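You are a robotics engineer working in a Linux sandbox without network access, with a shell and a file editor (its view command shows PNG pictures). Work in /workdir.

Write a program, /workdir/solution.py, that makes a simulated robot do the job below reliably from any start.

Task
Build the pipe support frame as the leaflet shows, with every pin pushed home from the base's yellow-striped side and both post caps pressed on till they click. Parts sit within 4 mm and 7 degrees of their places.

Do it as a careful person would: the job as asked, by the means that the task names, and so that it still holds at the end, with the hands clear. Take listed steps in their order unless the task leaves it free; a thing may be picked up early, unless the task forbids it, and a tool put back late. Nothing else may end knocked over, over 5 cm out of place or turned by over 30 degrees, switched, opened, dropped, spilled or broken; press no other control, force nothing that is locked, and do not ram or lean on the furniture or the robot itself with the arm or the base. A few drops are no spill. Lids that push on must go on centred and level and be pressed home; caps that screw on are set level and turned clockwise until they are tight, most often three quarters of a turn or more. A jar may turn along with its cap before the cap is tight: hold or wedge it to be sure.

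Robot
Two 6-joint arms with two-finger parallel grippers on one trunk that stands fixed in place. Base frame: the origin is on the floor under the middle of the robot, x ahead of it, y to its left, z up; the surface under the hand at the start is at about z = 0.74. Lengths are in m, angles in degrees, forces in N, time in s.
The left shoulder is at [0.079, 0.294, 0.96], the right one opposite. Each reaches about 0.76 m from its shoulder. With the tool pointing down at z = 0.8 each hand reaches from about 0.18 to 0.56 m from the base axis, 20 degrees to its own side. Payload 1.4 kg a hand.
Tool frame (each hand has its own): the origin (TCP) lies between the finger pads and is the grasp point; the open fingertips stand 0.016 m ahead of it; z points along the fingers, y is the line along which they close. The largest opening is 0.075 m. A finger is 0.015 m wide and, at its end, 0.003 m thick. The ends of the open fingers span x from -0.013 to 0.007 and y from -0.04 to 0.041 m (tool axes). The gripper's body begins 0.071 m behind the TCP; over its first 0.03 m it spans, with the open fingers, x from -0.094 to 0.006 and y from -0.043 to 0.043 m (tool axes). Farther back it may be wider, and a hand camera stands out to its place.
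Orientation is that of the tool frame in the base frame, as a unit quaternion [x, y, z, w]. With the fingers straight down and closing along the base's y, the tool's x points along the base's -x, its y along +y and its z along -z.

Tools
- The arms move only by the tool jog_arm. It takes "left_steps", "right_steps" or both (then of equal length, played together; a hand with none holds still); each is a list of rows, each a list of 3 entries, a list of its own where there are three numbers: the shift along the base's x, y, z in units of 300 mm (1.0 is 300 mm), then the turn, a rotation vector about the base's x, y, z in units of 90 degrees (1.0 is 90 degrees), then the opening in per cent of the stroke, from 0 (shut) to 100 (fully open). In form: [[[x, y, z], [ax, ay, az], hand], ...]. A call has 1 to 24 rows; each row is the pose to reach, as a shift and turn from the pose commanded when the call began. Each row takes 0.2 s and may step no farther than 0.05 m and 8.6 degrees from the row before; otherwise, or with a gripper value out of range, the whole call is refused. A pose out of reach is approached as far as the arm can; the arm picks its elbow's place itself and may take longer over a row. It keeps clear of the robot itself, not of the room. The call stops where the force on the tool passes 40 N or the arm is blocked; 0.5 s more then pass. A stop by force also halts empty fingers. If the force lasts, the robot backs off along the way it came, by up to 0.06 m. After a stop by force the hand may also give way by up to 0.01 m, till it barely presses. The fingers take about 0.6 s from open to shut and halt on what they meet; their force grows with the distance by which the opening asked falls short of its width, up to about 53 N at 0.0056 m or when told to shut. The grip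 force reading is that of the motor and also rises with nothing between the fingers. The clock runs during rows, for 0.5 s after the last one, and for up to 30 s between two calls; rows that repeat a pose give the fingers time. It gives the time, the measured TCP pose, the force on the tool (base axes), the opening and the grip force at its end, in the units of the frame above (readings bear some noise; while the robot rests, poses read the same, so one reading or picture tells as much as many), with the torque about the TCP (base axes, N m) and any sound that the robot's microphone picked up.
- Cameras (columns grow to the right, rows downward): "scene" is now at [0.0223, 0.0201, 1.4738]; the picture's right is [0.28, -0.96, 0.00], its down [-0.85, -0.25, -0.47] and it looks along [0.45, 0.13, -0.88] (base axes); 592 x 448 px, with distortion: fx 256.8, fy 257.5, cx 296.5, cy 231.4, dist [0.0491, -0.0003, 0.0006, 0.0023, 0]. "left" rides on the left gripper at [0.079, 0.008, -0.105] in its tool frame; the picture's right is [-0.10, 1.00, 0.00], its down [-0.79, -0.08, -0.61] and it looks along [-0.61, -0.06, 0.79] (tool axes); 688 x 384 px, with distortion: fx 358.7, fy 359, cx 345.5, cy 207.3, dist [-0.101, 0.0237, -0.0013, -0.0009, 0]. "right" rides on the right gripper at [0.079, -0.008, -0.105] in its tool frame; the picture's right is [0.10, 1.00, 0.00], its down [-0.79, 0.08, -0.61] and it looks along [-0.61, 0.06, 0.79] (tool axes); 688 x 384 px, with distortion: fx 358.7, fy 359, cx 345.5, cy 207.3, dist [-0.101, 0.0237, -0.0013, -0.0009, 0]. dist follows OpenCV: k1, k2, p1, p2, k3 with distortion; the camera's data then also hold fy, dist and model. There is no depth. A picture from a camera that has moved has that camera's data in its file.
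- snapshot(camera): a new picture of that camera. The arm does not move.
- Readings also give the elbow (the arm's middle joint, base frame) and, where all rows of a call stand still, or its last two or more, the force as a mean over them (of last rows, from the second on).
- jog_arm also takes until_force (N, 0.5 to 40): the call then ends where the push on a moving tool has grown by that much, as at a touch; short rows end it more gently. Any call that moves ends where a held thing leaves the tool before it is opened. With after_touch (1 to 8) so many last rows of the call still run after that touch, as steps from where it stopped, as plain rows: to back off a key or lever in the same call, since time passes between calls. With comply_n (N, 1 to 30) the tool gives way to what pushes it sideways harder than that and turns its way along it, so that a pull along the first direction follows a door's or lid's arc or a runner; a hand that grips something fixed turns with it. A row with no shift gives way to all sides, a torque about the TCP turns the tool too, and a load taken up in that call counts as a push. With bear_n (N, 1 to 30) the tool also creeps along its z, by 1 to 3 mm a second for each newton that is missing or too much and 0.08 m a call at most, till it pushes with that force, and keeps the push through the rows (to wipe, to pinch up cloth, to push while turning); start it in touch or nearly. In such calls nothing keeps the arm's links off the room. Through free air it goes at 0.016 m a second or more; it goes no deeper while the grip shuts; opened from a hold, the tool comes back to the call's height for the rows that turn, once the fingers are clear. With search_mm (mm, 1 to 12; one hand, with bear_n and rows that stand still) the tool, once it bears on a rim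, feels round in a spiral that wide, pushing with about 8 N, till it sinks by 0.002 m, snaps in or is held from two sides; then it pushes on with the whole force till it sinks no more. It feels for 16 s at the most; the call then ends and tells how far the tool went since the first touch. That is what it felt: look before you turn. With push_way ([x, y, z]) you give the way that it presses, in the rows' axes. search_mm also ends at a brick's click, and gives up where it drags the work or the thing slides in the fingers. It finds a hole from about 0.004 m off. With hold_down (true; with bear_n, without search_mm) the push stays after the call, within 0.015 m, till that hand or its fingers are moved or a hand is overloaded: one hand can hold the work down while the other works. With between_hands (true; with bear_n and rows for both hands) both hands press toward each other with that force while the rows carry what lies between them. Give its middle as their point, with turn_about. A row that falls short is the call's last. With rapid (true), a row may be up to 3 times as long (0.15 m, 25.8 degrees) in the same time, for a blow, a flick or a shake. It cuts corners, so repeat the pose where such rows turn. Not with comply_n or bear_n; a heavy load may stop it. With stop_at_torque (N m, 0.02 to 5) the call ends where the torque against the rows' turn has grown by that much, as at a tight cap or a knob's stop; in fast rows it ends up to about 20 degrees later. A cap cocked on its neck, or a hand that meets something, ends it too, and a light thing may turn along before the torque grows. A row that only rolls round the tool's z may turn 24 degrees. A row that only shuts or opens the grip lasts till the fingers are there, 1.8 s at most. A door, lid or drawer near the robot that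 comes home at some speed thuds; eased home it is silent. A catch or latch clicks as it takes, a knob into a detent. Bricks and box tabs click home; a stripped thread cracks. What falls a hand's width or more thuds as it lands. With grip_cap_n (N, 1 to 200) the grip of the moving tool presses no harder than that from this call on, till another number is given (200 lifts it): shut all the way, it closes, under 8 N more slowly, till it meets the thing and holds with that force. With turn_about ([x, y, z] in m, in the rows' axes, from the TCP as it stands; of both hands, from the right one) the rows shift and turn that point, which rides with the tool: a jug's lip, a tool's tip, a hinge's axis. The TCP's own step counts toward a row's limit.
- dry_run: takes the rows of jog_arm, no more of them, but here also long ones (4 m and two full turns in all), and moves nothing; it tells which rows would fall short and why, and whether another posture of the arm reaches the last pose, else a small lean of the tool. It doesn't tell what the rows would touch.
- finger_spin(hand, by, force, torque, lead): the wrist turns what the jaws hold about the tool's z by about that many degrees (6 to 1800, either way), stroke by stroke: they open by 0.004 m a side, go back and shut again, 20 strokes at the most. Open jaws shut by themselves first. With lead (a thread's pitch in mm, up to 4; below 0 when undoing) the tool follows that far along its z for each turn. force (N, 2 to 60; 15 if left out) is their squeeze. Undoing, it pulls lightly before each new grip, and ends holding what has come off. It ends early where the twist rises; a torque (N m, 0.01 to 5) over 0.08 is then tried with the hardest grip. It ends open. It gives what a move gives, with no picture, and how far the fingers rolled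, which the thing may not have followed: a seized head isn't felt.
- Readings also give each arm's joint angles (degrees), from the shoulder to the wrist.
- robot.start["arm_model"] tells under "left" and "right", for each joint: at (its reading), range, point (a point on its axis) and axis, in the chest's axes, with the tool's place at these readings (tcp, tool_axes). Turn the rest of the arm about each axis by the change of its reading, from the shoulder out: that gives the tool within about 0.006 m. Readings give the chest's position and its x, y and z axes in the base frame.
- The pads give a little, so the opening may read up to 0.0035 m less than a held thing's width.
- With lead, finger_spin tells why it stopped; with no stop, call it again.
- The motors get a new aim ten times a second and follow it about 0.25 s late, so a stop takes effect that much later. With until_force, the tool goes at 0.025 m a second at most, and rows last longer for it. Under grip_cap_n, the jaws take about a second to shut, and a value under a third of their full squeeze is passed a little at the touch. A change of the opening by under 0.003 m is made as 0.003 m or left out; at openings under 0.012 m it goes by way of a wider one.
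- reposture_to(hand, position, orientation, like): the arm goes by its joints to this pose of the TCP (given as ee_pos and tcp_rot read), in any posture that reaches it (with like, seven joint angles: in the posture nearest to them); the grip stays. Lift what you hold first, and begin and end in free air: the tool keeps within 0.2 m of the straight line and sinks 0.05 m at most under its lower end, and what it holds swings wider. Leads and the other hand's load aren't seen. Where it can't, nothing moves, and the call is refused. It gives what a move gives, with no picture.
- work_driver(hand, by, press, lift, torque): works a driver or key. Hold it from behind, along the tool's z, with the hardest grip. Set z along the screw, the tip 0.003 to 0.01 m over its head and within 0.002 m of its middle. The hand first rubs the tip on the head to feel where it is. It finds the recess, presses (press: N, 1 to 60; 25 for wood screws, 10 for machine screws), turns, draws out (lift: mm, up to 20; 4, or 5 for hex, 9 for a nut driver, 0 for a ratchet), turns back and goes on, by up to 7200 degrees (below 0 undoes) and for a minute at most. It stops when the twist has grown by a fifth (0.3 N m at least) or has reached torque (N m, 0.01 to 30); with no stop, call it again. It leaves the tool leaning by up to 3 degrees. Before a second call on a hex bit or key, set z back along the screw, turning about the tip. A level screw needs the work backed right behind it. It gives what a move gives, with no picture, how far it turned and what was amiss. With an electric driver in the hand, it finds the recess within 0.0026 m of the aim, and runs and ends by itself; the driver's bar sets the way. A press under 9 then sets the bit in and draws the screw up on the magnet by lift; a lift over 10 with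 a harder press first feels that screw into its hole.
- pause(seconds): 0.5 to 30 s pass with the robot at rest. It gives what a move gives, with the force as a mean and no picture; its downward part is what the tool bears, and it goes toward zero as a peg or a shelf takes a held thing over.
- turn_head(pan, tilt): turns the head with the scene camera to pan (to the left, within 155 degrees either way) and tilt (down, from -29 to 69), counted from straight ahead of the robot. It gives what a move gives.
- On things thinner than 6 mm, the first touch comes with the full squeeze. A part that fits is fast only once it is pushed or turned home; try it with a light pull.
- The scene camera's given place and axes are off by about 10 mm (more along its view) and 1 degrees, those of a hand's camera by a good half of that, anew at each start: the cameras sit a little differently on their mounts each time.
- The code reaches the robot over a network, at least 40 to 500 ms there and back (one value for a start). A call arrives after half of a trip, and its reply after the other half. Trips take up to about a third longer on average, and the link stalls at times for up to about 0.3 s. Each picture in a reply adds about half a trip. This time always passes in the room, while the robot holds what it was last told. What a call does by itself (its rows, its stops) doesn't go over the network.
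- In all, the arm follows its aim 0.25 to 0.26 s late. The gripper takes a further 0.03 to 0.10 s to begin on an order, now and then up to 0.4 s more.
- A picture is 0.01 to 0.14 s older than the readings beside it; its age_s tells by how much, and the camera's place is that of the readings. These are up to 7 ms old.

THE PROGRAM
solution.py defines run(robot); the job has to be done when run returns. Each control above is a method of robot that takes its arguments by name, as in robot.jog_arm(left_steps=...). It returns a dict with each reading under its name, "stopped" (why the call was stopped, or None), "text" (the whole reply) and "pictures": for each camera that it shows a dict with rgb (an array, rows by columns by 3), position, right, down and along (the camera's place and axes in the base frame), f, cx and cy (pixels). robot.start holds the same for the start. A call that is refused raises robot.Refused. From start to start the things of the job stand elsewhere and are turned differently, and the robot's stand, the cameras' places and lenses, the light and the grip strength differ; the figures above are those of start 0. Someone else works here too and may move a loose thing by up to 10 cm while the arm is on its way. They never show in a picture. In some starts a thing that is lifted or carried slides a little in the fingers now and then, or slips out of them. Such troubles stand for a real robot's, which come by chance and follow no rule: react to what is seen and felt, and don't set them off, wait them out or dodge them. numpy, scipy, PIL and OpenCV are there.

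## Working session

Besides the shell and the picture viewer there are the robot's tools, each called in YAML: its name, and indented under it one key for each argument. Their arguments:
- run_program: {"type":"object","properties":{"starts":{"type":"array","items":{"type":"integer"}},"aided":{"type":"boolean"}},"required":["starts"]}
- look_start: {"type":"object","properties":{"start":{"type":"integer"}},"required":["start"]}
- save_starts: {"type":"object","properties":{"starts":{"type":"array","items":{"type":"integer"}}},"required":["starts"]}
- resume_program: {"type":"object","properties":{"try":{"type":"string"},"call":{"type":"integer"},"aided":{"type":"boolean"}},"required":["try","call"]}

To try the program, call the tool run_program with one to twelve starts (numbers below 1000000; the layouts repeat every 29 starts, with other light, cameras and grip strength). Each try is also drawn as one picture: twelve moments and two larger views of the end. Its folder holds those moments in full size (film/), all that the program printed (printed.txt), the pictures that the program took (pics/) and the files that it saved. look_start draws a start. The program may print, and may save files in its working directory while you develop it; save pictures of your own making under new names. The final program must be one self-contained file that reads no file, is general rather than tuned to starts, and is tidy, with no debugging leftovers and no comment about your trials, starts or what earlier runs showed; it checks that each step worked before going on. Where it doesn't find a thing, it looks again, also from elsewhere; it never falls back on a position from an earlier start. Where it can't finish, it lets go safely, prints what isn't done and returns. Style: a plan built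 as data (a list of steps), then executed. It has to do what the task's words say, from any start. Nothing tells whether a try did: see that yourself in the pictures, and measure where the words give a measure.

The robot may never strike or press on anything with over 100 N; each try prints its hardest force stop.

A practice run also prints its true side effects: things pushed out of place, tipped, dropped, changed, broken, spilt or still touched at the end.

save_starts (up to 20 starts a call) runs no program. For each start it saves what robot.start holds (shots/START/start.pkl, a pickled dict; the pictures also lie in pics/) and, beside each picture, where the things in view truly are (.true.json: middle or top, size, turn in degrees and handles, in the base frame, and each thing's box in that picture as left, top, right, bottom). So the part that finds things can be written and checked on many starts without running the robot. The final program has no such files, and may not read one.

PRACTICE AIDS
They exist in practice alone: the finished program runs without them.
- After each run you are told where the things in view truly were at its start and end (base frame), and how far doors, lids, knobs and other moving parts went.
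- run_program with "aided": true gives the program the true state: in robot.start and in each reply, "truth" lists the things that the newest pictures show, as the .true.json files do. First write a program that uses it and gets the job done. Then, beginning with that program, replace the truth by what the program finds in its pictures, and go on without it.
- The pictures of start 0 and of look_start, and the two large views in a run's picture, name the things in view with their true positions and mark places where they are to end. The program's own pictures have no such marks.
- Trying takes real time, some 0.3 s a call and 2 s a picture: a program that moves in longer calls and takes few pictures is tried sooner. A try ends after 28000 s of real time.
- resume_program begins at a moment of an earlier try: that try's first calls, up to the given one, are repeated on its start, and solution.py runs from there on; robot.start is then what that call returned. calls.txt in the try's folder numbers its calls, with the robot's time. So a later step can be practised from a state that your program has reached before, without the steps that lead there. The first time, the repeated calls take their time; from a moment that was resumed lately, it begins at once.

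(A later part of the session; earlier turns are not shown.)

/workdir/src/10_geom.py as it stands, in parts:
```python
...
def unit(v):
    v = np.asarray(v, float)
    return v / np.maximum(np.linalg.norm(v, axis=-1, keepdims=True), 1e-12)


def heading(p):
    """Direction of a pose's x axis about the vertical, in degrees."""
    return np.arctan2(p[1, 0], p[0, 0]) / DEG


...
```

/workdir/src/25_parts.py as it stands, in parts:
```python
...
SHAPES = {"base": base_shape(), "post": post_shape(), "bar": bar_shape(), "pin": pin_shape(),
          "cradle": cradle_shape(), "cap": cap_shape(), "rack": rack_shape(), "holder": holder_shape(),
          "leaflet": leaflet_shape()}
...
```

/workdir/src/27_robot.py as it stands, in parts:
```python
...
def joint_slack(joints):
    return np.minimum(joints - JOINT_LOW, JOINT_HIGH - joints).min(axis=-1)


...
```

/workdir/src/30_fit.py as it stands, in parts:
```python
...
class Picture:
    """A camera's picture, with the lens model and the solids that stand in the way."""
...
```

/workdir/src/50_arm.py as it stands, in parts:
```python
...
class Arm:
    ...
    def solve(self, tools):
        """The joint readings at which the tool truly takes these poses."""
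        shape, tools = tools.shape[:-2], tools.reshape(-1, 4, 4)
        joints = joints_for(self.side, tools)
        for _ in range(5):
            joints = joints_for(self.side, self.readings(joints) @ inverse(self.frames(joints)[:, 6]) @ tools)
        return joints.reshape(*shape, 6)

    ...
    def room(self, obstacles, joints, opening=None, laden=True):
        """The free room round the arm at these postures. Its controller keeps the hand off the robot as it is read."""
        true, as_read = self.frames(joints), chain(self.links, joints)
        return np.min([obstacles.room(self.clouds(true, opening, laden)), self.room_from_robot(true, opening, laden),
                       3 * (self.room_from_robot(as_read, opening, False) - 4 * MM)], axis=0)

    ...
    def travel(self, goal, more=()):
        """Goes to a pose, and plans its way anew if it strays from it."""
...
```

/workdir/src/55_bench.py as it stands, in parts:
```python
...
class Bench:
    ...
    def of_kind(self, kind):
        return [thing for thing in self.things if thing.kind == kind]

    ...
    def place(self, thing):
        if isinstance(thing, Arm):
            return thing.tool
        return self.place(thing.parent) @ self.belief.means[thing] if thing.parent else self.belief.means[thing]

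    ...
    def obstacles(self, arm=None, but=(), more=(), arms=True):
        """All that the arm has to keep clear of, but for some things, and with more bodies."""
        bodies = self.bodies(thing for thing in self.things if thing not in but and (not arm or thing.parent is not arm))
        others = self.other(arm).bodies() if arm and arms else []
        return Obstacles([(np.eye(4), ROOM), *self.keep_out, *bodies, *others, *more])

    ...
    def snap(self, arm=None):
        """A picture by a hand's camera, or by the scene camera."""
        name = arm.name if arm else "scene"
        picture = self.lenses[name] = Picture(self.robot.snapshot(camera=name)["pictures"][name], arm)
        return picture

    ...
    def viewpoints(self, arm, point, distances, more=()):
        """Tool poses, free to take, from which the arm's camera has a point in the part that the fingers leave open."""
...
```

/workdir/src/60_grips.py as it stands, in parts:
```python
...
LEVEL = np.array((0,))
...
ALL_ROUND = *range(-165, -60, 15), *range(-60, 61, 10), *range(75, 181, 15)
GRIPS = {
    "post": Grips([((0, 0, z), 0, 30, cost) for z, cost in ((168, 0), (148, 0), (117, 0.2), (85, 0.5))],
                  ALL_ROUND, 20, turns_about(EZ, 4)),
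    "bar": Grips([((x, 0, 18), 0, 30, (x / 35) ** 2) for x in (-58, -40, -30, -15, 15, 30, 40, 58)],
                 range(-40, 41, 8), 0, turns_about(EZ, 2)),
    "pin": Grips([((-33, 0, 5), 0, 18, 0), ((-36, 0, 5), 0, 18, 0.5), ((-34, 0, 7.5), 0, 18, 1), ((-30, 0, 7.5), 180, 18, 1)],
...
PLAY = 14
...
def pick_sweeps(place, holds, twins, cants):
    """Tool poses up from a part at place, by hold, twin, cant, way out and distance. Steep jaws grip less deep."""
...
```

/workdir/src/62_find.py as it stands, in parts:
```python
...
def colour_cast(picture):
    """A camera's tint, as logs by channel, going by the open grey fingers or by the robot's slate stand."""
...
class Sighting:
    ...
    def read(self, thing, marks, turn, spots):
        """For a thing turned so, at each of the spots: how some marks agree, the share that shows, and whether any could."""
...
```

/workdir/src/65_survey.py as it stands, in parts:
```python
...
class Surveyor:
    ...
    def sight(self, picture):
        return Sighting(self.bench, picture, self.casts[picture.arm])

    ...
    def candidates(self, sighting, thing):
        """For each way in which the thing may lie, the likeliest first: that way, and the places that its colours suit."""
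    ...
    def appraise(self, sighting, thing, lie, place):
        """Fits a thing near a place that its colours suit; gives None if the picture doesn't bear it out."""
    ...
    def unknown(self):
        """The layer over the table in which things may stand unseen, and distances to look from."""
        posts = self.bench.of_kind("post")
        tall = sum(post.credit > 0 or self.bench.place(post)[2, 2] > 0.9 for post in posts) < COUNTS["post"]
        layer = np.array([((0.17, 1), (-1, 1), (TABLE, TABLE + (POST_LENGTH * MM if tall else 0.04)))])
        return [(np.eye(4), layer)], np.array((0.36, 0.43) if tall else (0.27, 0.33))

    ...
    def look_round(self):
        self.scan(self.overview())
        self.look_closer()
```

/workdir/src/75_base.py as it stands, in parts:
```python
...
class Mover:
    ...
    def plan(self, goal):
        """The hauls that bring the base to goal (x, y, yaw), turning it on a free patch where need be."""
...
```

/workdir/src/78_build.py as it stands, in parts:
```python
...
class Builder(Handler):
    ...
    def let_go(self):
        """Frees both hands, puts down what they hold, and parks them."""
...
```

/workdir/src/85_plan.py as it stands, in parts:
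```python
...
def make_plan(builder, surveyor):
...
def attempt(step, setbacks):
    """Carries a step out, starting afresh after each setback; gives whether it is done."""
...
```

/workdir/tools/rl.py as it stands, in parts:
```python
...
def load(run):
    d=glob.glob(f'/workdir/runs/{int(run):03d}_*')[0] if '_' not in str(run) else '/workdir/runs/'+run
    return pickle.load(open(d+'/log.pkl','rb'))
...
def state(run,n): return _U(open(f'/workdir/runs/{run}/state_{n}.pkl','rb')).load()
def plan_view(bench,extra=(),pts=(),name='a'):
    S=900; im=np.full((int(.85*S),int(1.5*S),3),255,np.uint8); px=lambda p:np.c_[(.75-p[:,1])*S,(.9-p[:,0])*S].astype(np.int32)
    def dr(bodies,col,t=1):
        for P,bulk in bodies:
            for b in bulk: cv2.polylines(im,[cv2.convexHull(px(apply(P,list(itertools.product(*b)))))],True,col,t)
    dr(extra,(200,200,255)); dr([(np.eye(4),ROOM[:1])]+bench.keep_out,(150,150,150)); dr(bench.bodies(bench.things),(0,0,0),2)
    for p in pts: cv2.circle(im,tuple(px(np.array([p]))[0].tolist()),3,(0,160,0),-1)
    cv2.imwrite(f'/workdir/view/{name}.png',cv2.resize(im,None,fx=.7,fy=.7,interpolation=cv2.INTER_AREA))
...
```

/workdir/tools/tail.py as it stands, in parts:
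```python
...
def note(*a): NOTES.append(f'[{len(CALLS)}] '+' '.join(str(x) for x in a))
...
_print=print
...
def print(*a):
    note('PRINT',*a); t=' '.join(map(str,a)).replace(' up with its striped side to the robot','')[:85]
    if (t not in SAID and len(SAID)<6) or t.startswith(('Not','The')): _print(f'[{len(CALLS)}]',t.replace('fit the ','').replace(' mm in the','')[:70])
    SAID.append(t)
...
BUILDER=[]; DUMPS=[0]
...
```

```bash
cd /workdir; cat src/50_arm.py
```

```text
# ---------------------------------------------------------------- an arm

class Setback(Exception):
    """A step didn't go as planned; it may be tried again."""


WOBBLE = spread(0.6, 0.1)
MARGIN = 0.025
HELD_UP = 8
STRETCHED = 36
TRUNK = Obstacles([(np.eye(4), ROOM[:3]), (np.eye(4), SHOULDERS)])


class Arm:
    """One arm. Its poses are true ones: the belief holds the flaws by which its readings differ.

    The joints trail their command, so they are commanded past the posture that is wanted, by `trim`.
    """

    def __init__(self, bench, name, side):
        self.bench, self.belief, self.name, self.side = bench, bench.belief, name, side
        rest = rest_frames(side)
        self.links = np.array([rest[0], *(inverse(rest[:-1]) @ rest[1:])])
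        self.limbs = [(joint, apply(inverse(rest[joint]) @ shift(y=0.3 * side), beads(a, b, 0.7 * radius) * MM), radius * MM)
                      for joint, a, b, radius in LIMBS]
        self.upper_arm = Obstacles([(inverse(rest[1]) @ shift(y=0.3 * side), UPPER_ARM)])
        self.reading = self.joints = self.command = self.width = self.load = self.retreat = None
        self.trim, self.trail = np.zeros(6), np.zeros((0, 6))
        self.opening = STROKE
        self.parking = shift(0.16, 0.5 * side, 1.0) @ tool_turn(60 * side, 10)
        self.belief.set((self, 0), np.eye(4), spread(14, (1, 1, 0.6)))
        for joint, offset in enumerate((0.7, 0.7, 3.5, 3, 3), start=1):
            self.belief.set((self, joint), np.eye(4), spread(0.6, (0.1, 0.1, offset)))
        self.belief.set((self, "wobble"), np.eye(4), WOBBLE)
        self.belief.set((self, "camera"), MOUNTS[name], spread((3.5, 3.5, 7), 0.6))

    def take_in(self, reply):
        self.reading = pose(reply[self.name + "_ee_pos"], Rotation.from_quat(reply[self.name + "_tcp_rot"]).as_matrix())
        self.width = reply[self.name + "_width"] / MM
        before, self.joints = self.joints, joints_for(self.side, self.reading[None])[0]
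        if before is not None:
            self.belief.fade((self, "wobble"), np.exp(-np.linalg.norm(self.joints - before) / 15), WOBBLE)

    def guess(self):
        """The tool's pose."""
        guess = self.belief.fixed(np.eye(4))
        for joint, angle in enumerate(self.joints - REST):
            guess = guess @ self.links[joint] @ self.belief[self, joint] @ spin(EZ, angle)
        return guess @ self.belief[self, "wobble"] @ self.links[6]

    def camera(self):
        return self.guess() @ self.belief[self, "camera"]

    def frames(self, joints):
        means = self.belief.means
        flawed = [self.links[joint] @ means[self, joint] for joint in range(6)]
        return chain(flawed + [means[self, "wobble"] @ self.links[6]], joints)

    @property
    def tool(self):
        return self.frames(self.joints)[0, 6]

    def readings(self, joints):
        return chain(self.links, joints)[:, 6]

    def solve(self, tools):
        """The joint readings at which the tool truly takes these poses."""
        shape, tools = tools.shape[:-2], tools.reshape(-1, 4, 4)
        joints = joints_for(self.side, tools)
        for _ in range(5):
            joints = joints_for(self.side, self.readings(joints) @ inverse(self.frames(joints)[:, 6]) @ tools)
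        return joints.reshape(*shape, 6)

    def clouds(self, frames, opening, laden):
        """The arm, its hand and its load for some of its frames, as Obstacles.room takes them."""
        clouds = [(frames[:, joint], points, radius) for joint, points, radius in self.limbs]
        clouds.append((frames[:, 6], hand_skin(max(self.width, self.opening) if opening is None else opening), 0))
        if self.load and laden:
            clouds.append((frames[:, 6] @ self.belief.means[self.load], self.load.shape.skin, 0))
        return clouds

    def room(self, obstacles, joints, opening=None, laden=True):
        """The free room round the arm at these postures. Its controller keeps the hand off the robot as it is read."""
        true, as_read = self.frames(joints), chain(self.links, joints)
        return np.min([obstacles.room(self.clouds(true, opening, laden)), self.room_from_robot(true, opening, laden),
                       3 * (self.room_from_robot(as_read, opening, False) - 4 * MM)], axis=0)

    def room_from_robot(self, frames, opening, laden):
        hand, back = self.clouds(frames, opening, laden)[4:], inverse(frames[:, 1])
        return np.minimum(TRUNK.room(hand), self.upper_arm.room([(back @ frame, *balls) for frame, *balls in hand]))

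    def bodies(self, joints=None):
        """The arm and its hand as boxes, as Obstacles takes them."""
        frames = self.frames(self.joints if joints is None else joints)[0]
        bodies = [(frames[6], hand_shape(round(self.width)).bulk)]
        for joint, points, radius in self.limbs:
            along = points[-1] - points[0]
            turn = Rotation.align_vectors([along], [EZ])[0].as_matrix()
            bulk = [(-radius, radius), (-radius, radius), (-radius, np.linalg.norm(along) + radius)]
            bodies.append((frames[joint] @ pose(points[0], turn), np.array([bulk])))
        return bodies

    def swept(self, tools):
        """The boxes that the arm and its hand take up at some tool poses."""
        return [body for joints in self.solve(tools) for body in self.bodies(joints)]

    def rate(self, sweeps, obstacles, opening=None, least=2.5 * MM, ample=10 * MM, laden=False):
        """What each of some runs of tool poses costs in nearness to obstacles and joint limits; inf if it can't be.

        Moves that are planned ahead, with some room at the least, also keep farther from the joints' limits.
        """
        joints = joints_for(self.side, sweeps.reshape(-1, 4, 4)).reshape(*sweeps.shape[:2], 6)
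        likely = joint_slack(joints).min(axis=1) > -12
        if likely.any():
            joints[likely] = self.solve(sweeps[likely])
        slack, elbow = joint_slack(joints).min(axis=1), joints[..., 2].min(axis=1)
        cost, reached = np.full(len(sweeps), np.inf), (slack > 3) & (elbow > STRETCHED) if least > 0 else slack > 1
        if reached.any():
            room = self.room(obstacles, joints[reached].reshape(-1, 6), opening, laden)
            room = room.reshape(reached.sum(), -1).min(axis=1)
            tight = np.clip((ample - room) / (ample - least), 0, None)
            strain = np.clip([1.5 - slack / 8, 1 + (STRETCHED - elbow) / 10], 0, None)[:, reached]
            cost[reached] = np.where(room > least, 3 * tight ** 2 + (strain ** 2).sum(axis=0), np.inf)
        return cost

    def rows(self, postures):
        """jog_arm's rows that lead through these postures."""
        start, readings = self.readings(self.command)[0], self.readings(postures + self.trim)
        turns = Rotation.from_matrix(readings[:, :3, :3] @ start[:3, :3].T).as_rotvec() / (90 * DEG)
        moves = (readings[:, :3, 3] - start[:3, 3]) / 0.3
        return [[move.tolist(), turn.tolist(), 100 * self.opening / STROKE] for move, turn in zip(moves, turns)]

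    @property
    def wanted(self):
        return self.command - self.trim

    def take_up_lag(self, free):
        """Trims the command by the joints' lag. In free air, more lag than friction makes is put down to the controller."""
        lag = self.command - self.joints
        self.trim = np.clip(lag, -FREE_LAG, FREE_LAG)
        if free:
            self.trim = np.where(np.abs(lag) > FREE_LAG, 0.3 * self.trim, lag)
            self.command = self.joints + self.trim

    def swing(self, goal, touching=False, rows=1):
        """Straight in joint angles to a posture."""
        for count in itertools.count(rows):
            postures = np.linspace(self.wanted, goal, count + 1)
            path = self.readings(postures)
            short = all(distance < 0.03 and angle < 6.5 for distance, angle in map(gap, path, path[1:]))
            if short and np.abs(postures[1] - postures[0]).max() < 7:
                return self.bench.jog({self: postures[1:]}, touching)

    def glide(self, goal, pace=10, touching=False):
        """In a straight line to a pose, at pace mm a row."""
        postures = self.solve(line_between(self.frames(self.wanted)[0, 6], goal, pace, 4))
        if joint_slack(postures[-1]) < min(0.5, joint_slack(self.joints)):
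            raise Setback(f"the {self.name} hand can't reach")
        return self.bench.jog({self: postures}, touching)

    def torques(self, posture, point, force):
        axes = self.frames(posture)[0, :6]
        return np.cross(axes[:, :3, 2], point - axes[:, :3, 3]) @ force

    def push(self, reply, way):
        """The force (N) with which the hand pushes along `way`, as a reply reads."""
        return -np.dot(reply[self.name + "_wrist_force"], way)

    def lean(self, tool, point, force):
        """Bears on what the hand touches at point with a force (N), so that the joints' give leaves the tool's pose."""
        posture = self.solve(tool)
        return self.swing(posture + self.torques(posture, point, force) / STIFFNESS, touching=True, rows=3)

    def settle(self, goal, within=0.6):
        """Glides to a pose again and again till the joints' friction lets the tool rest within so many mm."""
        for _ in range(6):
            distance, angle = gap(self.tool, goal)
            if distance < within * MM and angle < 0.7 * within:
                break
            self.glide(goal)

    def short_of(self, goal, way, points):
        """How far the hindmost of some points (tool axes) lies short of its place with the tool at goal."""
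        return ((apply(goal, points) - apply(self.tool, points)) @ way).max()

    def run_up(self, goal, way, short):
        """Comes along `way` in small steps till it is short of goal by so much, and tries again till it is dead on line."""
        for _ in range(3):
            for back in (7, 4.5, 2, 0):
                mark = pose(-way * (short + back * MM)) @ goal
                self.glide(mark, 4)
            if np.linalg.norm(np.cross((mark - self.tool)[:3, 3], way)) < 0.6 * MM:
                break

    def probe(self, goal, way, marks, points):
        """Goes along `way` through marks (m short of goal) till something holds it up; gives how far short it stays."""
        levers = self.torques(self.joints, self.tool[:3, 3], way)
        lag = np.clip(HELD_UP * (levers ** 2 / STIFFNESS).sum() * DEG, 2 * MM, 4 * MM)
        for mark in marks:
            push = self.push(self.glide(pose(-way * mark) @ goal, 4, touching=True), way)
            short = self.short_of(goal, way, points)
            if short - mark > lag or push > 2 * HELD_UP and short - mark > MM:
                self.glide(pose(-way * (short - lag / 3)) @ goal, 4, touching=True)
                break
        return short

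    def back_out(self):
        """Goes straight back to where the hand was last free."""
        goal, self.retreat = self.retreat, None
        self.glide(goal, 6, touching=True)

    def route(self, goal, more):
        """The postures at the corners of a way to a pose that keeps clear of everything known, and of more boxes."""
        ends = np.array([self.joints, self.solve(goal)])
        if joint_slack(ends[1]) < 1:
            raise Setback(f"the {self.name} hand can't reach")
        obstacles = self.bench.obstacles(self, more=more)
        rooms = self.room(obstacles, ends)
        if rooms[1] < -3 * MM:
            raise Setback(f"the {self.name} hand has no room")
        tools = np.array([self.tool, goal])
        raised = [shift(z=up) @ tool @ shift(z=-back) @ spin(EY, -pitch) for tool in tools
                  for up in (0, 0.04, 0.1, 0.16) for back in (0, 0.05, 0.1) for pitch in (0, 25)]
        trails = [way_out(end, partial(self.room, obstacles), self.bench.rng) for end in ends]
        hints = np.vstack([self.solve(np.array(raised)), self.solve(self.parking)[None], *trails, self.trail[-30:]])
        for margin in self.bench.caution * MARGIN * np.array([1, 0.6, 0.35, 0.2, 0.2, 0.15]):
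            def spare(joints):
                away = np.linalg.norm((joints[:, None] - ends) * LEVERS, axis=2)
                needed = np.minimum(rooms - 0.3 * np.abs(rooms) - 0.5 * MM + 4 * margin * away, margin).min(axis=1)
                return self.room(obstacles, joints) - needed

            route = find_route(*ends, hints, spare, self.bench.rng)
            if route is not None:
                self.trail = np.vstack([self.trail, ends[0], route])
                return route
        raise Setback(f"the {self.name} hand finds no free way")

    def travel(self, goal, more=()):
        """Goes to a pose, and plans its way anew if it strays from it."""
        for _ in range(3):
            for corner in self.route(goal, more):
                self.swing(corner)
                self.take_up_lag(free=True)
                if gap(self.tool, self.frames(corner)[0, 6])[0] > 0.018:
                    break
            else:
                return
        raise Setback(f"the {self.name} hand stops short")

    @property
    def parked(self):
        return gap(self.tool, self.parking)[0] < 0.03

    def park(self):
        """Takes the hand out of the other's way and out of the scene camera's view of the table."""
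        if not self.parked:
            self.travel(self.parking)

    def withdraw(self):
        """Backs the hand straight off whatever lies between or before its fingers."""
        sweeps = np.vstack([ways_out(self.tool[None], length)[0, :, 1:] for length in (0.06, 0.04, 0.02)])
        cost = self.rate(sweeps, self.bench.obstacles(self), least=-4 * MM, ample=20 * MM, laden=True)
        if np.isfinite(cost.min()):
            self.glide(sweeps[(cost + np.repeat((0, 1.5, 3), 3)).argmin(), -1])

    def set_grip(self, opening, touching=False):
        self.opening = min(opening, STROKE)
        self.swing(self.wanted, touching, rows=4)

    def reopen(self, opening):
        """Sets the empty fingers to another opening, after backing off from whatever they would meet on the way."""
        if abs(opening - self.opening) > 3:
            obstacles, widths = self.bench.obstacles(self), np.linspace(self.width, opening, 8)
            for _ in range(2):
                if min(self.room(obstacles, self.joints, width)[0] for width in widths) < 4 * MM:
                    self.withdraw()
            self.set_grip(opening)


def ways_out(tools, length):
    """For each tool pose, three straight runs away from it: backwards, upwards and between the two."""
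    back = -tools[:, None, :3, 2]
    ways = unit(back + np.array([0, 1, 100])[:, None] * EZ)
    return shifts(ways[:, :, None] * np.array([0, 0.25, 0.55, 1])[:, None] * length) @ tools[:, None, None]
```

```bash
cd /workdir; cat > tools/res.py <<'E'

# ---- resume from a dumped state: RES=(run, n) set in a file after this one
class _U(pickle.Unpickler):
    def persistent_load(s,i):
        if i.startswith('S:'): return SHAPES[i[2:]]
        if i.startswith('C:'): return globals()[i[2:]]
        return (lambda p:np.ones(p.shape[:-1],bool)) if i=='lambda' else None
def revive(robot):
    builder,_=_U(open(f'/workdir/runs/{RES[0]}/state_{RES[1]}.pkl','rb')).load()
    bench=builder.bench; bench.robot=robot; BENCH.append(bench); BUILDER.append(builder)
    import json
    sv=Surveyor(bench)
    for c,arm in (('scene',None),('left',bench.arms[0]),('right',bench.arms[1])):
        d=f'/workdir/runs/{RES[0]}/pics/000_{c}'
        sv.casts[arm]=colour_cast(Picture(dict(json.load(open(d+'.json')),rgb=cv2.imread(d+'.png')[...,::-1]),arm))
    return builder,sv
def go_on(robot):
    builder,sv=revive(robot); plan=make_plan(builder,sv); setbacks=(Setback,robot.Refused)
    first=next((4+i for i,s in enumerate(builder.slots) if not s.part),4+len(builder.slots)-1)
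    builder.let_go(); sv.look_round()
    for index,step in enumerate(plan[first:RES[2] if len(RES)>2 else None],first):
        if not attempt(step,setbacks):
            attempt(plan[-1],setbacks); print('Not done: '+step.name); return
    print('The frame is built.')
_run=go_on
E
cat > /tmp/x.py <<'E'
RES=('031_start321',975)
def exp(robot):
    builder,sv=revive(robot); bench=builder.bench
    builder.let_go(); sv.look_round()
    cap=[t for t in bench.of_kind('cap') if t.loose][0]; arm=bench.arms[0]
    point=bench.place(cap)[:3,3]+[0,0,.012]
    tools=bench.viewpoints(arm,point,np.array((0.27,0.33)),sv.unknown()[0])
    cams=tools@bench.belief.means[arm,'camera']; el=np.degrees(np.arcsin(unit(cams[:,:3,3]-point)[:,2]))
    note('els',np.sort(el).round())
    for i in np.argsort(el)[np.linspace(0,(el<56).sum()-1,10).astype(int)]:
        arm.travel(tools[i]); p=bench.snap(arm); s=sv.sight(p)
        out=[]
        for lie,places in sv.candidates(s,cap):
            f=max((f for pl in places if (f:=sv.appraise(s,cap,lie,pl))),key=lambda f:f.worth,default=None)
            out.append(f and f'{f.worth:.2f} sup {f.found.support:.2f}')
        EYES[p.call]=s.camera
        _print(round(el[i]),out)
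_run=exp
E
tools/dv tools/res.py /tmp/x.py
```

```text
(no output)
```

resume_program:
  try: "031_start321"
  call: 975

```text
start 321: the program ran to its end; ended at 1570 s after 27 calls; force stops 0; side effects: none; picture: runs/032_start321/film.png
truly, at the start (base frame, m): frame base middle [0.401, -0.056, 0.768], turned -172.0 degrees; frame post middle [0.261, 0.175, 0.835], turned 101.0 degrees; frame pin middle [0.388, 0.282, 0.763], turned -90.0 degrees; frame pin middle [0.388, 0.23, 0.763], turned -90.0 degrees; frame pin middle [0.388, 0.178, 0.763], turned -90.0 degrees; frame crossbar middle [0.428, 0.083, 0.755], turned -167.0 degrees; pipe cradle middle [0.497, 0.425, 0.755], turned -54.0 degrees; frame post middle [0.485, -0.458, 0.835], turned 26.0 degrees; frame pin middle [0.388, -0.318, 0.763], turned -90.0 degrees; frame pin middle [0.388, -0.37, 0.763], turned -90.0 degrees; frame pin middle [0.388, -0.422, 0.763], turned -90.0 degrees; frame crossbar middle [0.275, -0.385, 0.755], turned -103.0 degrees; post cap middle [0.58, 0.269, 0.751], turned -116.0 degrees; post cap middle [0.396, -0.206, 0.751], turned 180.0 degrees; leaflet middle [0.687, 0.0, 0.873], turned -84.0 degrees
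truly, at the end (base frame, m): 
19 [None, None, None]
19 ['1.16 sup 0.67', '1.32 sup 0.83', None]
34 ['1.24 sup 0.75', None, None]
34 ['1.39 sup 0.73', '1.47 sup 0.82', None]
34 [None, '1.59 sup 0.84', None]
34 [None, '1.57 sup 0.82', None]
49 ['1.64 sup 0.89', '1.60 sup 0.82', None]
49 ['1.47 sup 0.72', '1.58 sup 0.82', None]
49 ['1.51 sup 0.80', '1.54 sup 0.81', '1.45 sup 0.75']
49 ['1.52 sup 0.80', '1.51 sup 0.78', None]
cpu 26 calls 27
```

```bash
cd /workdir
grep -H "PRINT.*\(left\b.*the tool\|slipped\|held thing\)" runs/*/notes.txt | cut -c1-130; grep -H "FOUND c1 [^|]* t[1-9]" runs/0[23]*/notes.txt | grep -v " pin " | cut -c1-150 | head -30; ls runs/*/notes.txt | wc -l; sed -n 100,121p src/25_parts.py
```

```text
runs/017_start94/notes.txt:[81] PRINT set the base up with its striped side to the robot: stopped in row 6 (right hand): the held 
runs/018_start101/notes.txt:[490] PRINT fit the lower crossbar: stopped in row 6 (right hand): the held thing left the tool; the c
runs/023_start219/notes.txt:[151] PRINT set the base up with its striped side to the robot: stopped in row 3 (left hand): the forc
runs/024_start256/notes.txt:[808] PRINT fit the upper crossbar: stopped in row 5 (left hand): the held thing left the tool; the co
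runs/029_start1044/notes.txt:[222] PRINT fit the right post: stopped in row 4 (left hand): the held thing left the tool; the comma
runs/030_start1053/notes.txt:[819] PRINT fit the upper crossbar: stopped in row 6 (right hand): the held thing left the tool; the 
runs/031_start320/notes.txt:[209] PRINT fit the right post: stopped in row 5 (right hand): the held thing left the tool; the comma
runs/031_start321/notes.txt:[975] PRINT fit the cap on the right post: stopped in row 5 (right hand): the held thing left the tool
runs/031_start322/notes.txt:[559] PRINT fit the lower crossbar: stopped in row 9 (right hand): the held thing left the tool; the c
runs/020_start150/notes.txt:[6]   search 6 leaflet new FOUND c1 [0.576, 0.096, 0.74] y-9 t20 n240 sup 0.79 sur 5 col 0.91 sh 1.00 ok | [0.568, 0.096, 
runs/020_start151/notes.txt:[6]   search 6 leaflet new FOUND c1 [0.648, -0.048, 0.74] y-3 t20 n240 sup 0.81 sur 7 col 0.76 sh 1.00 ok | [0.656, -0.04,
runs/020_start153/notes.txt:[6]   search 6 leaflet new FOUND c1 [0.52, -0.12, 0.74] y0 t20 n240 sup 0.78 sur 2 col 0.93 sh 1.00 ok | [0.512, -0.12, 0.
runs/020_start174/notes.txt:[6]   search 6 leaflet new FOUND c1 [0.584, 0.08, 0.74] y-9 t20 n240 sup 0.81 sur 4 col 1.00 sh 1.00 ok | [0.584, 0.064, 0
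runs/020_start177/notes.txt:[6]   search 6 leaflet new FOUND c1 [0.584, -0.08, 0.74] y-6 t20 n240 sup 0.81 sur 7 col 0.74 sh 1.00 ok | [0.576, -0.088,
runs/020_start189/notes.txt:[6]   search 6 leaflet new FOUND c1 [0.584, -0.088, 0.74] y0 t20 n240 sup 0.84 sur 10 col 0.71 sh 1.00 ok | [0.592, -0.08,
runs/020_start189/notes.txt:[60]   search 60 post old FOUND c1 [0.407, 0.216, 0.755] y104 t90 n289 sup 0.83 sur 0 col 0.82 sh 1.00 ok | [0.403, 0.22, 
runs/022_start203/notes.txt:[6]   search 6 leaflet new FOUND c1 [0.584, 0.056, 0.74] y-9 t20 n240 sup 0.82 sur 4 col 0.93 sh 1.00 ok | [0.576, 0.048, 
runs/022_start206/notes.txt:[6]   search 6 leaflet new FOUND c1 [0.56, -0.088, 0.74] y-3 t20 n240 sup 0.82 sur 11 col 0.96 sh 1.00 ok | [0.56, -0.08, 
runs/022_start208/notes.txt:[6]   search 6 leaflet new FOUND c1 [0.568, 0.096, 0.74] y-6 t20 n240 sup 0.80 sur 7 col 0.86 sh 1.00 ok | [0.568, 0.104, 
runs/022_start218/notes.txt:[7]   search 7 leaflet new FOUND c1 [0.568, -0.064, 0.74] y3 t20 n240 sup 0.80 sur 8 col 0.99 sh 1.00 ok | [0.568, -0.056,
runs/022_start218/notes.txt:[60]   search 60 post old FOUND c1 [0.355, 0.414, 0.755] y104 t90 n237 sup 0.90 sur 5 col 0.87 sh 1.00 ok | [0.36, 0.418, 
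runs/022_start228/notes.txt:[6]   search 6 leaflet new FOUND c1 [0.544, -0.104, 0.74] y0 t20 n240 sup 0.79 sur 7 col 0.74 sh 1.00 ok | [0.552, -0.112,
runs/022_start231/notes.txt:[6]   search 6 leaflet new FOUND c1 [0.568, 0.08, 0.74] y9 t20 n240 sup 0.81 sur 8 col 0.84 sh 1.00 ok | [0.568, 0.072, 0.
runs/023_start215/notes.txt:[6]   search 6 leaflet new FOUND c1 [0.6, 0.056, 0.74] y-6 t20 n240 sup 0.82 sur 9 col 0.77 sh 1.00 ok | [0.592, 0.048, 0.
runs/023_start216/notes.txt:[6]   search 6 leaflet new FOUND c1 [0.6, 0.192, 0.74] y3 t20 n240 sup 0.79 sur 5 col 0.58 sh 1.00 ok | [0.608, 0.184, 0.7
runs/023_start219/notes.txt:[6]   search 6 leaflet new FOUND c1 [0.592, -0.104, 0.74] y0 t20 n240 sup 0.77 sur 15 col 0.55 sh 1.00 ok | [0.6, -0.128, 
runs/023_start220/notes.txt:[6]   search 6 leaflet new FOUND c1 [0.576, 0.152, 0.74] y-6 t20 n240 sup 0.83 sur 3 col 0.95 sh 1.00 ok | [0.568, 0.152, 
runs/023_start221/notes.txt:[6]   search 6 leaflet new FOUND c1 [0.672, -0.048, 0.74] y0 t20 n240 sup 0.83 sur 6 col 0.98 sh 1.00 ok | [0.664, -0.048,
runs/023_start222/notes.txt:[6]   search 6 leaflet new FOUND c1 [0.632, 0.128, 0.74] y3 t20 n240 sup 0.79 sur 3 col 0.94 sh 1.00 ok | [0.64, 0.128, 0.
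runs/023_start223/notes.txt:[6]   search 6 leaflet new FOUND c1 [0.552, 0.016, 0.74] y6 t20 n240 sup 0.82 sur 9 col 0.98 sh 1.00 ok | [0.56, 0.016, 0.
runs/024_start251/notes.txt:[8]   search 8 leaflet new FOUND c1 [0.504, 0.496, 0.74] y0 t20 n240 sup 0.49 sur 4 col 0.31 sh 1.00 ok | [0.52, 0.488, 0.
runs/024_start253/notes.txt:[6]   search 6 leaflet new FOUND c1 [0.648, 0.128, 0.74] y3 t20 n240 sup 0.83 sur 6 col 0.99 sh 1.00 ok | [0.64, 0.12, 0.7
runs/024_start254/notes.txt:[6]   search 6 leaflet new FOUND c1 [0.64, -0.072, 0.74] y-3 t20 n240 sup 0.79 sur 9 col 0.73 sh 1.00 ok | [0.648, -0.072,
runs/024_start255/notes.txt:[6]   search 6 leaflet new FOUND c1 [0.56, 0.032, 0.74] y6 t20 n240 sup 0.77 sur 10 col 0.81 sh 1.00 ok | [0.552, 0.04, 0.
runs/024_start256/notes.txt:[6]   search 6 leaflet new FOUND c1 [0.552, -0.016, 0.74] y-6 t20 n240 sup 0.81 sur 9 col 0.96 sh 1.00 ok | [0.552, -0.032
runs/024_start258/notes.txt:[6]   search 6 leaflet new FOUND c1 [0.632, 0.016, 0.74] y3 t20 n240 sup 0.79 sur 6 col 1.00 sh 1.00 ok | [0.624, 0.024, 0
runs/024_start259/notes.txt:[6]   search 6 leaflet new FOUND c1 [0.648, -0.016, 0.74] y0 t20 n240 sup 0.83 sur 7 col 0.97 sh 1.00 ok | [0.64, -0.016, 
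runs/029_start1005/notes.txt:[6]   search 6 leaflet new FOUND c1 [0.624, 0.12, 0.74] y3 t20 n240 sup 0.77 sur 4 col 0.79 sh 1.00 ok | [0.616, 0.12, 0.
runs/029_start1016/notes.txt:[6]   search 6 leaflet new FOUND c1 [0.624, 0.024, 0.74] y6 t20 n240 sup 0.82 sur 4 col 0.99 sh 1.00 ok | [0.616, 0.016, 
81
    s.circle((PIN_TIP, 0, 0), EX, 1.8, ANY, s.SHARP, (0, 74))
    return s


def cradle_shape():
    """Origin under the middle, x along the bar that it straddles."""
    s = Shape(2, ((-22, 22), (-19.5, 19.5), (0, 30)))
    for a in (-1, 1):
        profile = ((0, CRADLE_LEGS), (22, CRADLE_LEGS), (22, 30), (16, 30), (0, 18.5))
        s.solids += [Solid([np.array([a * x, y, z]) * MM for y in (-19.5, 19.5) for x, z in profile]),
                     box((-22, 22), (a * 16.4, a * 19.5), (0, CRADLE_LEGS))]
        slope = unit([-a * 11.5, 0, 16])
        s.line((a * 22, -19.5, 30), (a * 22, 19.5, 30), EZ, a * EX, 0, BLUER)
        s.line((a * 16, -19.5, 30), (a * 16, 19.5, 30), EZ, slope, 0, BLUER)
        s.line((a * 22, -16, CRADLE_LEGS), (a * 22, 16, CRADLE_LEGS), -EZ, a * EX, 0, BLUER)
        s.line((-22, a * 19.5, 0), (22, a * 19.5, 0), -EZ, a * EY, 0, BLUER)
        for b in (-1, 1):
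            s.line((0, b * 19.5, 18.5), (a * 16, b * 19.5, 30), slope, b * EY, 0, BLUER)
            s.line((a * 16, b * 19.5, 30), (a * 22, b * 19.5, 30), EZ, b * EY, 0, BLUER)
    s.uprights((0, 0), np.array([22, 19.5]), 0, 30, 0, BLUER)
    return s
```

```bash
cd /workdir; tools/n 031_start337 940 1300 | grep -v "travel\|lean\|probe" | cut -c1-140 | head -90
```

```text
[942] set_down cradle [0.61, -0.36, 0.74]
[955] PRINT fit the cradle on the upper crossbar: no cradle can be taken
[958]   review cap [0.693, -0.354, 0.74] 1 -> -1 [-0.04  1.  ]
[958]   search 958 cap new none [0.22, -0.22, 0.758] y-135 t90 n119 sup 0.58 sur 2 col 0.82 sh 0.72 no | [0.22, -0.24, 0.758] y-135 t90 n166
[958] peer_at cap [0.693, -0.354, 0.74]
[960]   search 960 cap old FOUND c1 [0.692, -0.356, 0.74] y0 t0 n144 sup 0.83 sur 2 col 0.42 sh 1.00 ok | [0.696, -0.348, 0.74] y15 t0 n144 
[960] mount ======== cradle on the upper crossbar
[973] set_down cradle [0.61, -0.36, 0.74]
[999] set_down cradle [0.61, -0.36, 0.74]
[1023] set_down cradle [0.61, -0.36, 0.74]
[1048] set_down cradle [0.61, -0.36, 0.74]
[1081]   doubts_at_mouth -> [0.43]
[1100]   inspect -> cradle on the upper crossbar [-0.9  0.2  1.3]
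[1100] mount ======== cap on the left post
[1122]   doubts_at_mouth -> [0.49]
[1147]   inspect -> cap on the left post [-0.4  0.9  2.6]
[1168] !! ['heard: snap']
[1173]   inspect -> cap on the left post [-1.3  0.5  2.7]
[1173] mount ======== cap on the right post
[1178] PRINT fit the cap on the right post: a cap isn't where it was
[1182]   review cap [0.693, -0.354, 0.74] -1 -> -2 [-0.18  1.  ]
[1182]   search 1182 cap new none [0.214, -0.254, 0.758] y-120 t90 n162 sup 0.56 sur 6 col 0.89 sh 0.80 no | [0.214, -0.214, 0.758] y-120 t9
[1182] peer_at cap [0.693, -0.354, 0.74]
[1184]   search 1184 cap old FOUND c1 [0.688, -0.292, 0.74] y15 t0 n163 sup 0.81 sur 2 col 0.32 sh 1.00 ok | [0.684, -0.292, 0.74] y60 t0 n1
[1184] mount ======== cap on the right post
[1184] PRINT fit the cap on the right post: no cap can be taken
[1187]   review cap [0.686, -0.295, 0.74] 1 -> -1 [0.03 1.  ]
[1187]   search 1187 cap new none [0.216, -0.244, 0.758] y-135 t90 n161 sup 0.61 sur 4 col 0.64 sh 0.87 no | [0.216, -0.232, 0.758] y-135 t9
[1187] peer_at cap [0.686, -0.295, 0.74]
[1189]   search 1189 cap old FOUND c1 [0.688, -0.292, 0.74] y15 t0 n165 sup 0.71 sur 2 col 0.67 sh 0.90 ok | [0.692, -0.284, 0.74] y60 t0 n1
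[1189] mount ======== cap on the right post
[1189] PRINT fit the cap on the right post: no cap can be taken
[1192]   review cap [0.686, -0.293, 0.74] 1 -> -1 [0.1 1. ]
[1192]   search 1192 cap new none [0.22, -0.252, 0.758] y-135 t90 n167 sup 0.55 sur 5 col 0.62 sh 0.90 no | [0.208, -0.092, 0.74] y0 t0 n80 
[1192] peer_at cap [0.686, -0.293, 0.74]
[1194]   search 1194 cap old FOUND c1 [0.684, -0.3, 0.74] y15 t0 n161 sup 0.81 sur 5 col 0.35 sh 1.00 ok | [0.688, -0.288, 0.74] y15 t0 n161
[1194] mount ======== cap on the right post
[1194] PRINT fit the cap on the right post: no cap can be taken
[1197]   review cap [0.685, -0.294, 0.74] 1 -> -1 [0.06 1.  ]
[1197]   search 1197 cap new FOUND c0 [0.196, -0.256, 0.758] y45 t90 n101 sup 0.71 sur 1 col 0.64 sh 0.90 ok | [0.216, -0.236, 0.758] y-135 
[1197] peer_at cap [0.195, -0.257, 0.76]
[1200]   search 1200 cap old none [0.22, -0.336, 0.758] y135 t90 n57 sup 0.41 sur 7 col 0.90 sh 1.00 no | [0.214, -0.346, 0.758] y120 t90 n1
[1200]   review cap [0.195, -0.257, 0.76] 0 -> -1 [0.24 1.  ]
[1200]   search 1200 cap new none [0.22, -0.336, 0.758] y135 t90 n57 sup 0.41 sur 7 col 0.90 sh 1.00 no | [0.214, -0.346, 0.758] y120 t90 n1
[1200] peer_at cap [0.195, -0.257, 0.76]
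[1203]   search 1203 cap old none [0.192, -0.257, 0.758] y-15 t90 n73 sup 0.36 sur 5 col 0.93 sh 1.00 no | [0.204, -0.252, 0.74] y0 t0 n79 s
[1203]   review cap [0.195, -0.257, 0.76] -1 -> -2 [0.38 1.  ]
[1203]   search 1203 cap new none [0.204, -0.208, 0.74] y75 t0 n72 sup 0.33 sur 1 col 0.79 sh 1.00 no | [0.204, -0.208, 0.74] y0 t0 n72 sup 
[1203] peer_at cap [0.195, -0.257, 0.76]
[1206]   search 1206 cap old none [0.216, -0.259, 0.758] y165 t90 n134 sup 0.43 sur 13 col 0.79 sh 1.00 no | [0.204, -0.272, 0.74] y15 t0 n7
[1206]   review cap [0.195, -0.257, 0.76] -2 -> -3 [0.27 1.  ]
[1206]   search 1206 cap new none [0.216, -0.259, 0.758] y165 t90 n134 sup 0.43 sur 13 col 0.79 sh 1.00 no | [0.204, -0.272, 0.74] y15 t0 n7
[1206] peer_at cap [0.685, -0.294, 0.74]
[1208]   search 1208 cap old FOUND c1 [0.688, -0.296, 0.74] y0 t0 n161 sup 0.77 sur 4 col 0.45 sh 0.97 ok | [0.688, -0.292, 0.74] y30 t0 n16
[1208] mount ======== cap on the right post
[1208] PRINT fit the cap on the right post: no cap can be taken
[1209] PRINT Not done: fit the cap on the right post; check the pin at 30 mm in the left post; check the pin at 30 mm in the right post; che
```

```bash
cd /workdir; tools/n 031_start337 780 1060 | grep "take\|set_down\|mount\|PRINT\|MOVED" | cut -c1-140; ls runs/031_start337/*.pkl; cat > tools/t1.py <<'E'
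exec(open('tools/rl.py').read())
for n in (955,1184):
    b,loc=state('031_start337',n); bench=b.bench
    for t in bench.things:
        if t.loose or t.kind in('leaflet','base'): print(n,t.kind,bench.place(t)[:3,3]*1000,round(heading(bench.place(t))))
plan_view(bench)
E
tools/py tools/t1.py
```

```text
[796] mount ======== cradle on the upper crossbar
[796] take right cradle cost 0.9 hold 44 [ 0.  0. 27.] lean 30 twin 1 cant 0 way 0
[812] set_down cradle [0.61, -0.36, 0.74]
[825] take right cradle cost 0.9 hold 44 [ 0.  0. 27.] lean 30 twin 0 cant 0 way 0
[841] set_down cradle [0.61, -0.36, 0.74]
[853] take right cradle cost 0.9 hold 44 [ 0.  0. 27.] lean 30 twin 0 cant 0 way 0
[864] set_down cradle [0.61, -0.36, 0.74]
[877] take right cradle cost 0.9 hold 44 [ 0.  0. 27.] lean 30 twin 0 cant 0 way 0
[889] set_down cradle [0.61, -0.36, 0.74]
[902] take right cradle cost 0.9 hold 44 [ 0.  0. 27.] lean 30 twin 0 cant 0 way 0
[914] set_down cradle [0.61, -0.36, 0.74]
[927] take right cradle cost 0.9 hold 44 [ 0.  0. 27.] lean 30 twin 0 cant 0 way 0
[942] set_down cradle [0.61, -0.36, 0.74]
[955] PRINT fit the cradle on the upper crossbar: no cradle can be taken
[960] mount ======== cradle on the upper crossbar
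[960] take right cradle cost 0.9 hold 44 [ 0.  0. 27.] lean 30 twin 0 cant 0 way 0
[973] set_down cradle [0.61, -0.36, 0.74]
[986] take right cradle cost 0.9 hold 44 [ 0.  0. 27.] lean 30 twin 0 cant 0 way 0
[999] set_down cradle [0.61, -0.36, 0.74]
[1012] take right cradle cost 0.9 hold 44 [ 0.  0. 27.] lean 30 twin 0 cant 0 way 0
[1023] set_down cradle [0.61, -0.36, 0.74]
[1036] take right cradle cost 0.9 hold 44 [ 0.  0. 27.] lean 30 twin 0 cant 0 way 0
[1048] set_down cradle [0.61, -0.36, 0.74]
runs/031_start337/log.pkl
runs/031_start337/state_1178.pkl
runs/031_start337/state_1184.pkl
runs/031_start337/state_1189.pkl
runs/031_start337/state_1194.pkl
runs/031_start337/state_1208.pkl
runs/031_start337/state_955.pkl
955 leaflet [664.6 -44.9 739.4] 5
955 base [443.7 -51.1 739.9] -83
955 cradle [ 611.7 -360.   740.1] -90
955 cap [432.1 423.7 740. ] 71
955 cap [ 693.2 -353.7  740.1] -7
1184 leaflet [664.  -44.6 739.4] 5
1184 base [444.8 -50.6 739.8] -83
1184 cap [ 685.7 -294.5  740. ] -1
```

View /workdir/view/a.png

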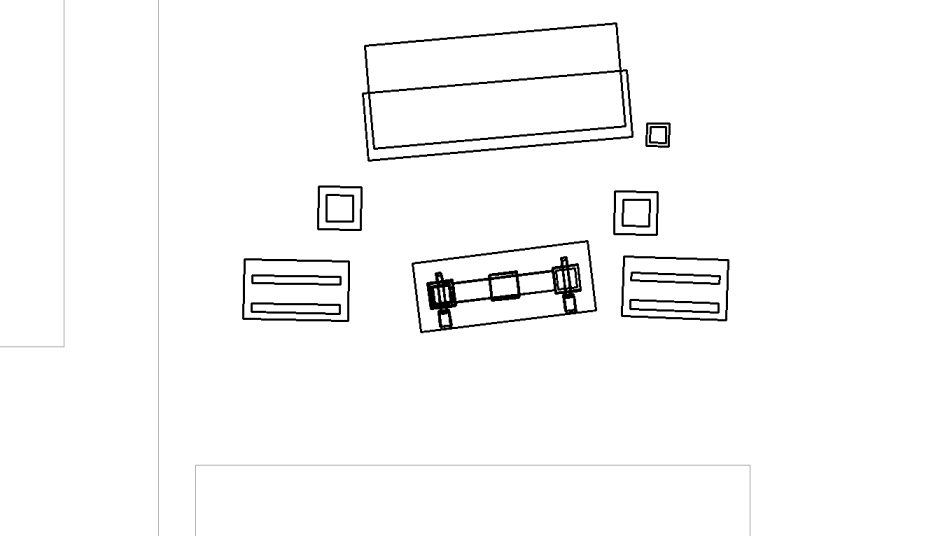

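```bash
cd /workdir; cat > tools/t1.py <<'E'
exec(open('tools/rl.py').read())
b,loc=state('031_start337',1184); bench=b.bench
cap=[t for t in bench.of_kind('cap') if t.loose][0]; arm=bench.arms[1]; g=GRIPS['cap']; P=bench.place(cap)
ob=bench.obstacles(arm,[cap],[(P,cap.shape.bulk)],arms=False)
S=pick_sweeps(P,g.holds,g.twins,LEVEL)
for h,lean in enumerate(ALL_ROUND):
  if abs(lean)<=75:
    for t in range(4):
        for w in range(3):
            J=arm.solve(S[h,t,0,w]); sl=joint_slack(J).min()
            if sl>-3 and w==0: print(lean,t,w,'slack %.0f elbow %.0f'%(sl,J[:,2].min()),'room',arm.room(ob,J,36+PLAY)*1000, 'narrow',arm.room(ob,J,36+8)*1000)
print(SHAPES['leaflet'].bulk*1000)
E
tools/py tools/t1.py; sed -n '/def leaflet_shape/,/return s/p' src/25_parts.py
```

```text
40 0 0 slack 25 elbow 47 room [ 1.3  6.   7.7 25.7] narrow [ 1.3  4.   5.2 25.1]
50 0 0 slack 47 elbow 69 room [-10.4 -10.3   1.1  23. ] narrow [-10.4 -10.3   1.1  23. ]
60 0 0 slack 56 elbow 82 room [-16.  -10.1  -2.2   5.1] narrow [-16.  -10.1  -2.2   5.1]
75 0 0 slack 28 elbow 91 room [-49.2 -46.  -42.1 -36.3] narrow [-49.2 -46.  -42.1 -36.3]
[[[   0.    4.]
  [-210.  210.]
  [   0.  297.]]

 [[   4.  120.]
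  [-200.  200.]
  [  40.  200.]]]
def leaflet_shape():
    """Origin in the middle of the sheet's lower edge, z up the sheet, its back towards x."""
    sheet = (0, 4), (-210, 210), (0, LEAFLET_LENGTH)
    s = Shape(6, sheet, ((4, 120), (-200, 200), (40, 200)))
    s.solids.append(box(*sheet))
    corners = [(0, -210, 0), (0, -210, LEAFLET_LENGTH), (0, 210, LEAFLET_LENGTH), (0, 210, 0)]
    for a, b, out in zip(corners, corners[1:] + corners[:1], (-EY, EZ, EY, -EZ)):
        s.line(a, b, -EX, out, kind=s.DECAL)
    return s
```

```bash
cd /workdir; cat tools/scn.py; sed -n '/^def hand_solids/,/^def ways/p' src/27_robot.py | head -70; grep -c "isn't where it was\|has moved" runs/03[01]*/notes.txt | tr '\n' ' '
```

```text
from rl import *
import json,time
KIND={'frame base':'base','frame post':'post','frame crossbar':'bar','frame pin':'pin','pipe cradle':'cradle','post cap':'cap'}
class FakeRobot:
    class Refused(Exception): pass
    def __init__(s,n): s.start=pickle.load(open(f'/workdir/shots/{n}/start.pkl','rb'))
def true_pose(t):
    k=KIND[t['name']]; h={'pin':0,'base':.0285,'post':.095,'bar':.015,'cradle':.015,'cap':.0115}[k]
    P=pose(t['centre'])@spin(EZ,t['yaw'])
    if k=='pin': return P@spin(EZ,90)@spin(EY,t['tilt']-90)
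    return P@spin(EX,t['tilt'])@shift(z=-h)
def scene(n):
    b=Bench(FakeRobot(n)); b.caution=1; T={}
    for a in b.arms: a.joints=a.command=a.solve(a.parking)
    for f in glob.glob(f'/workdir/shots/{n}/pics/*.true.json'):
        J=json.load(open(f)); J=J if isinstance(J,list) else J.get('things',J)
        for t in J: T[(t['name'],tuple(np.round(t.get('centre',[0]),2)))]=t
    for t in T.values():
        if t['name'] in KIND: b.put(Thing(KIND[t['name']]),None,true_pose(t),spread(1,1))
        if t['name']=='leaflet' and t['centre'][1]<.45: b.put(Thing('leaflet'),None,pose((*t['centre'][:2],TABLE),EZ*(t['yaw']+90)*DEG)@shift(-0.0965)@spin(EY,LEAFLET_LEAN),spread(5,1))
    P=np.array([b.place(p)[:3,3] for p in b.of_kind('pin')]); c0=np.median(P[P[:,1]<0],axis=0)*[1,1,0]+[0,.3,TABLE]
    for s in(1,-1):
        c=c0+[0,.3*s,0]
        b.put(Thing('rack'),None,pose(c),spread(1,1)); b.put(Thing('holder'),None,pose(c+[0.13,-s*0.066,0]),spread(1,1))
    b.table_edges=np.array([(-1,0,max(.196,c0[0]-.22)),(0,-1,c0[1]-.45),(1,0,-.84)]); Surveyor(b).fence_off()
    return Builder(b,leaflet_slots())
def hand_solids(opening):
    tip = ((7, 16), (-4, 16), (7, -14), (-37, -14))
    wedge = ((7, -14), (-37, -14), (-56, -30), (7, -56), (-56, -56))
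    heel = ((-50, -29), (-94, -37), (-94, -56), (-50, -56))
    return [Solid([np.array([x, side * (opening / 2 + y), z]) * MM for x, z in piece for y in (0, finger_thickness(z))])
            for side in (-1, 1) for piece in (tip, wedge, heel)] + [box(*GRIPPER_BODY)]
runs/030_start1007/notes.txt:0 runs/030_start1052/notes.txt:0 runs/030_start1053/notes.txt:0 runs/030_start1057/notes.txt:0 runs/030_start290/notes.txt:0 runs/030_start316/notes.txt:0 runs/031_start320/notes.txt:0 runs/031_start321/notes.txt:4 runs/031_start322/notes.txt:0 runs/031_start323/notes.txt:0 runs/031_start325/notes.txt:0 runs/031_start326/notes.txt:0 runs/031_start329/notes.txt:1 runs/031_start330/notes.txt:0 runs/031_start331/notes.txt:0 runs/031_start333/notes.txt:2 runs/031_start334/notes.txt:0 runs/031_start337/notes.txt:1 
```

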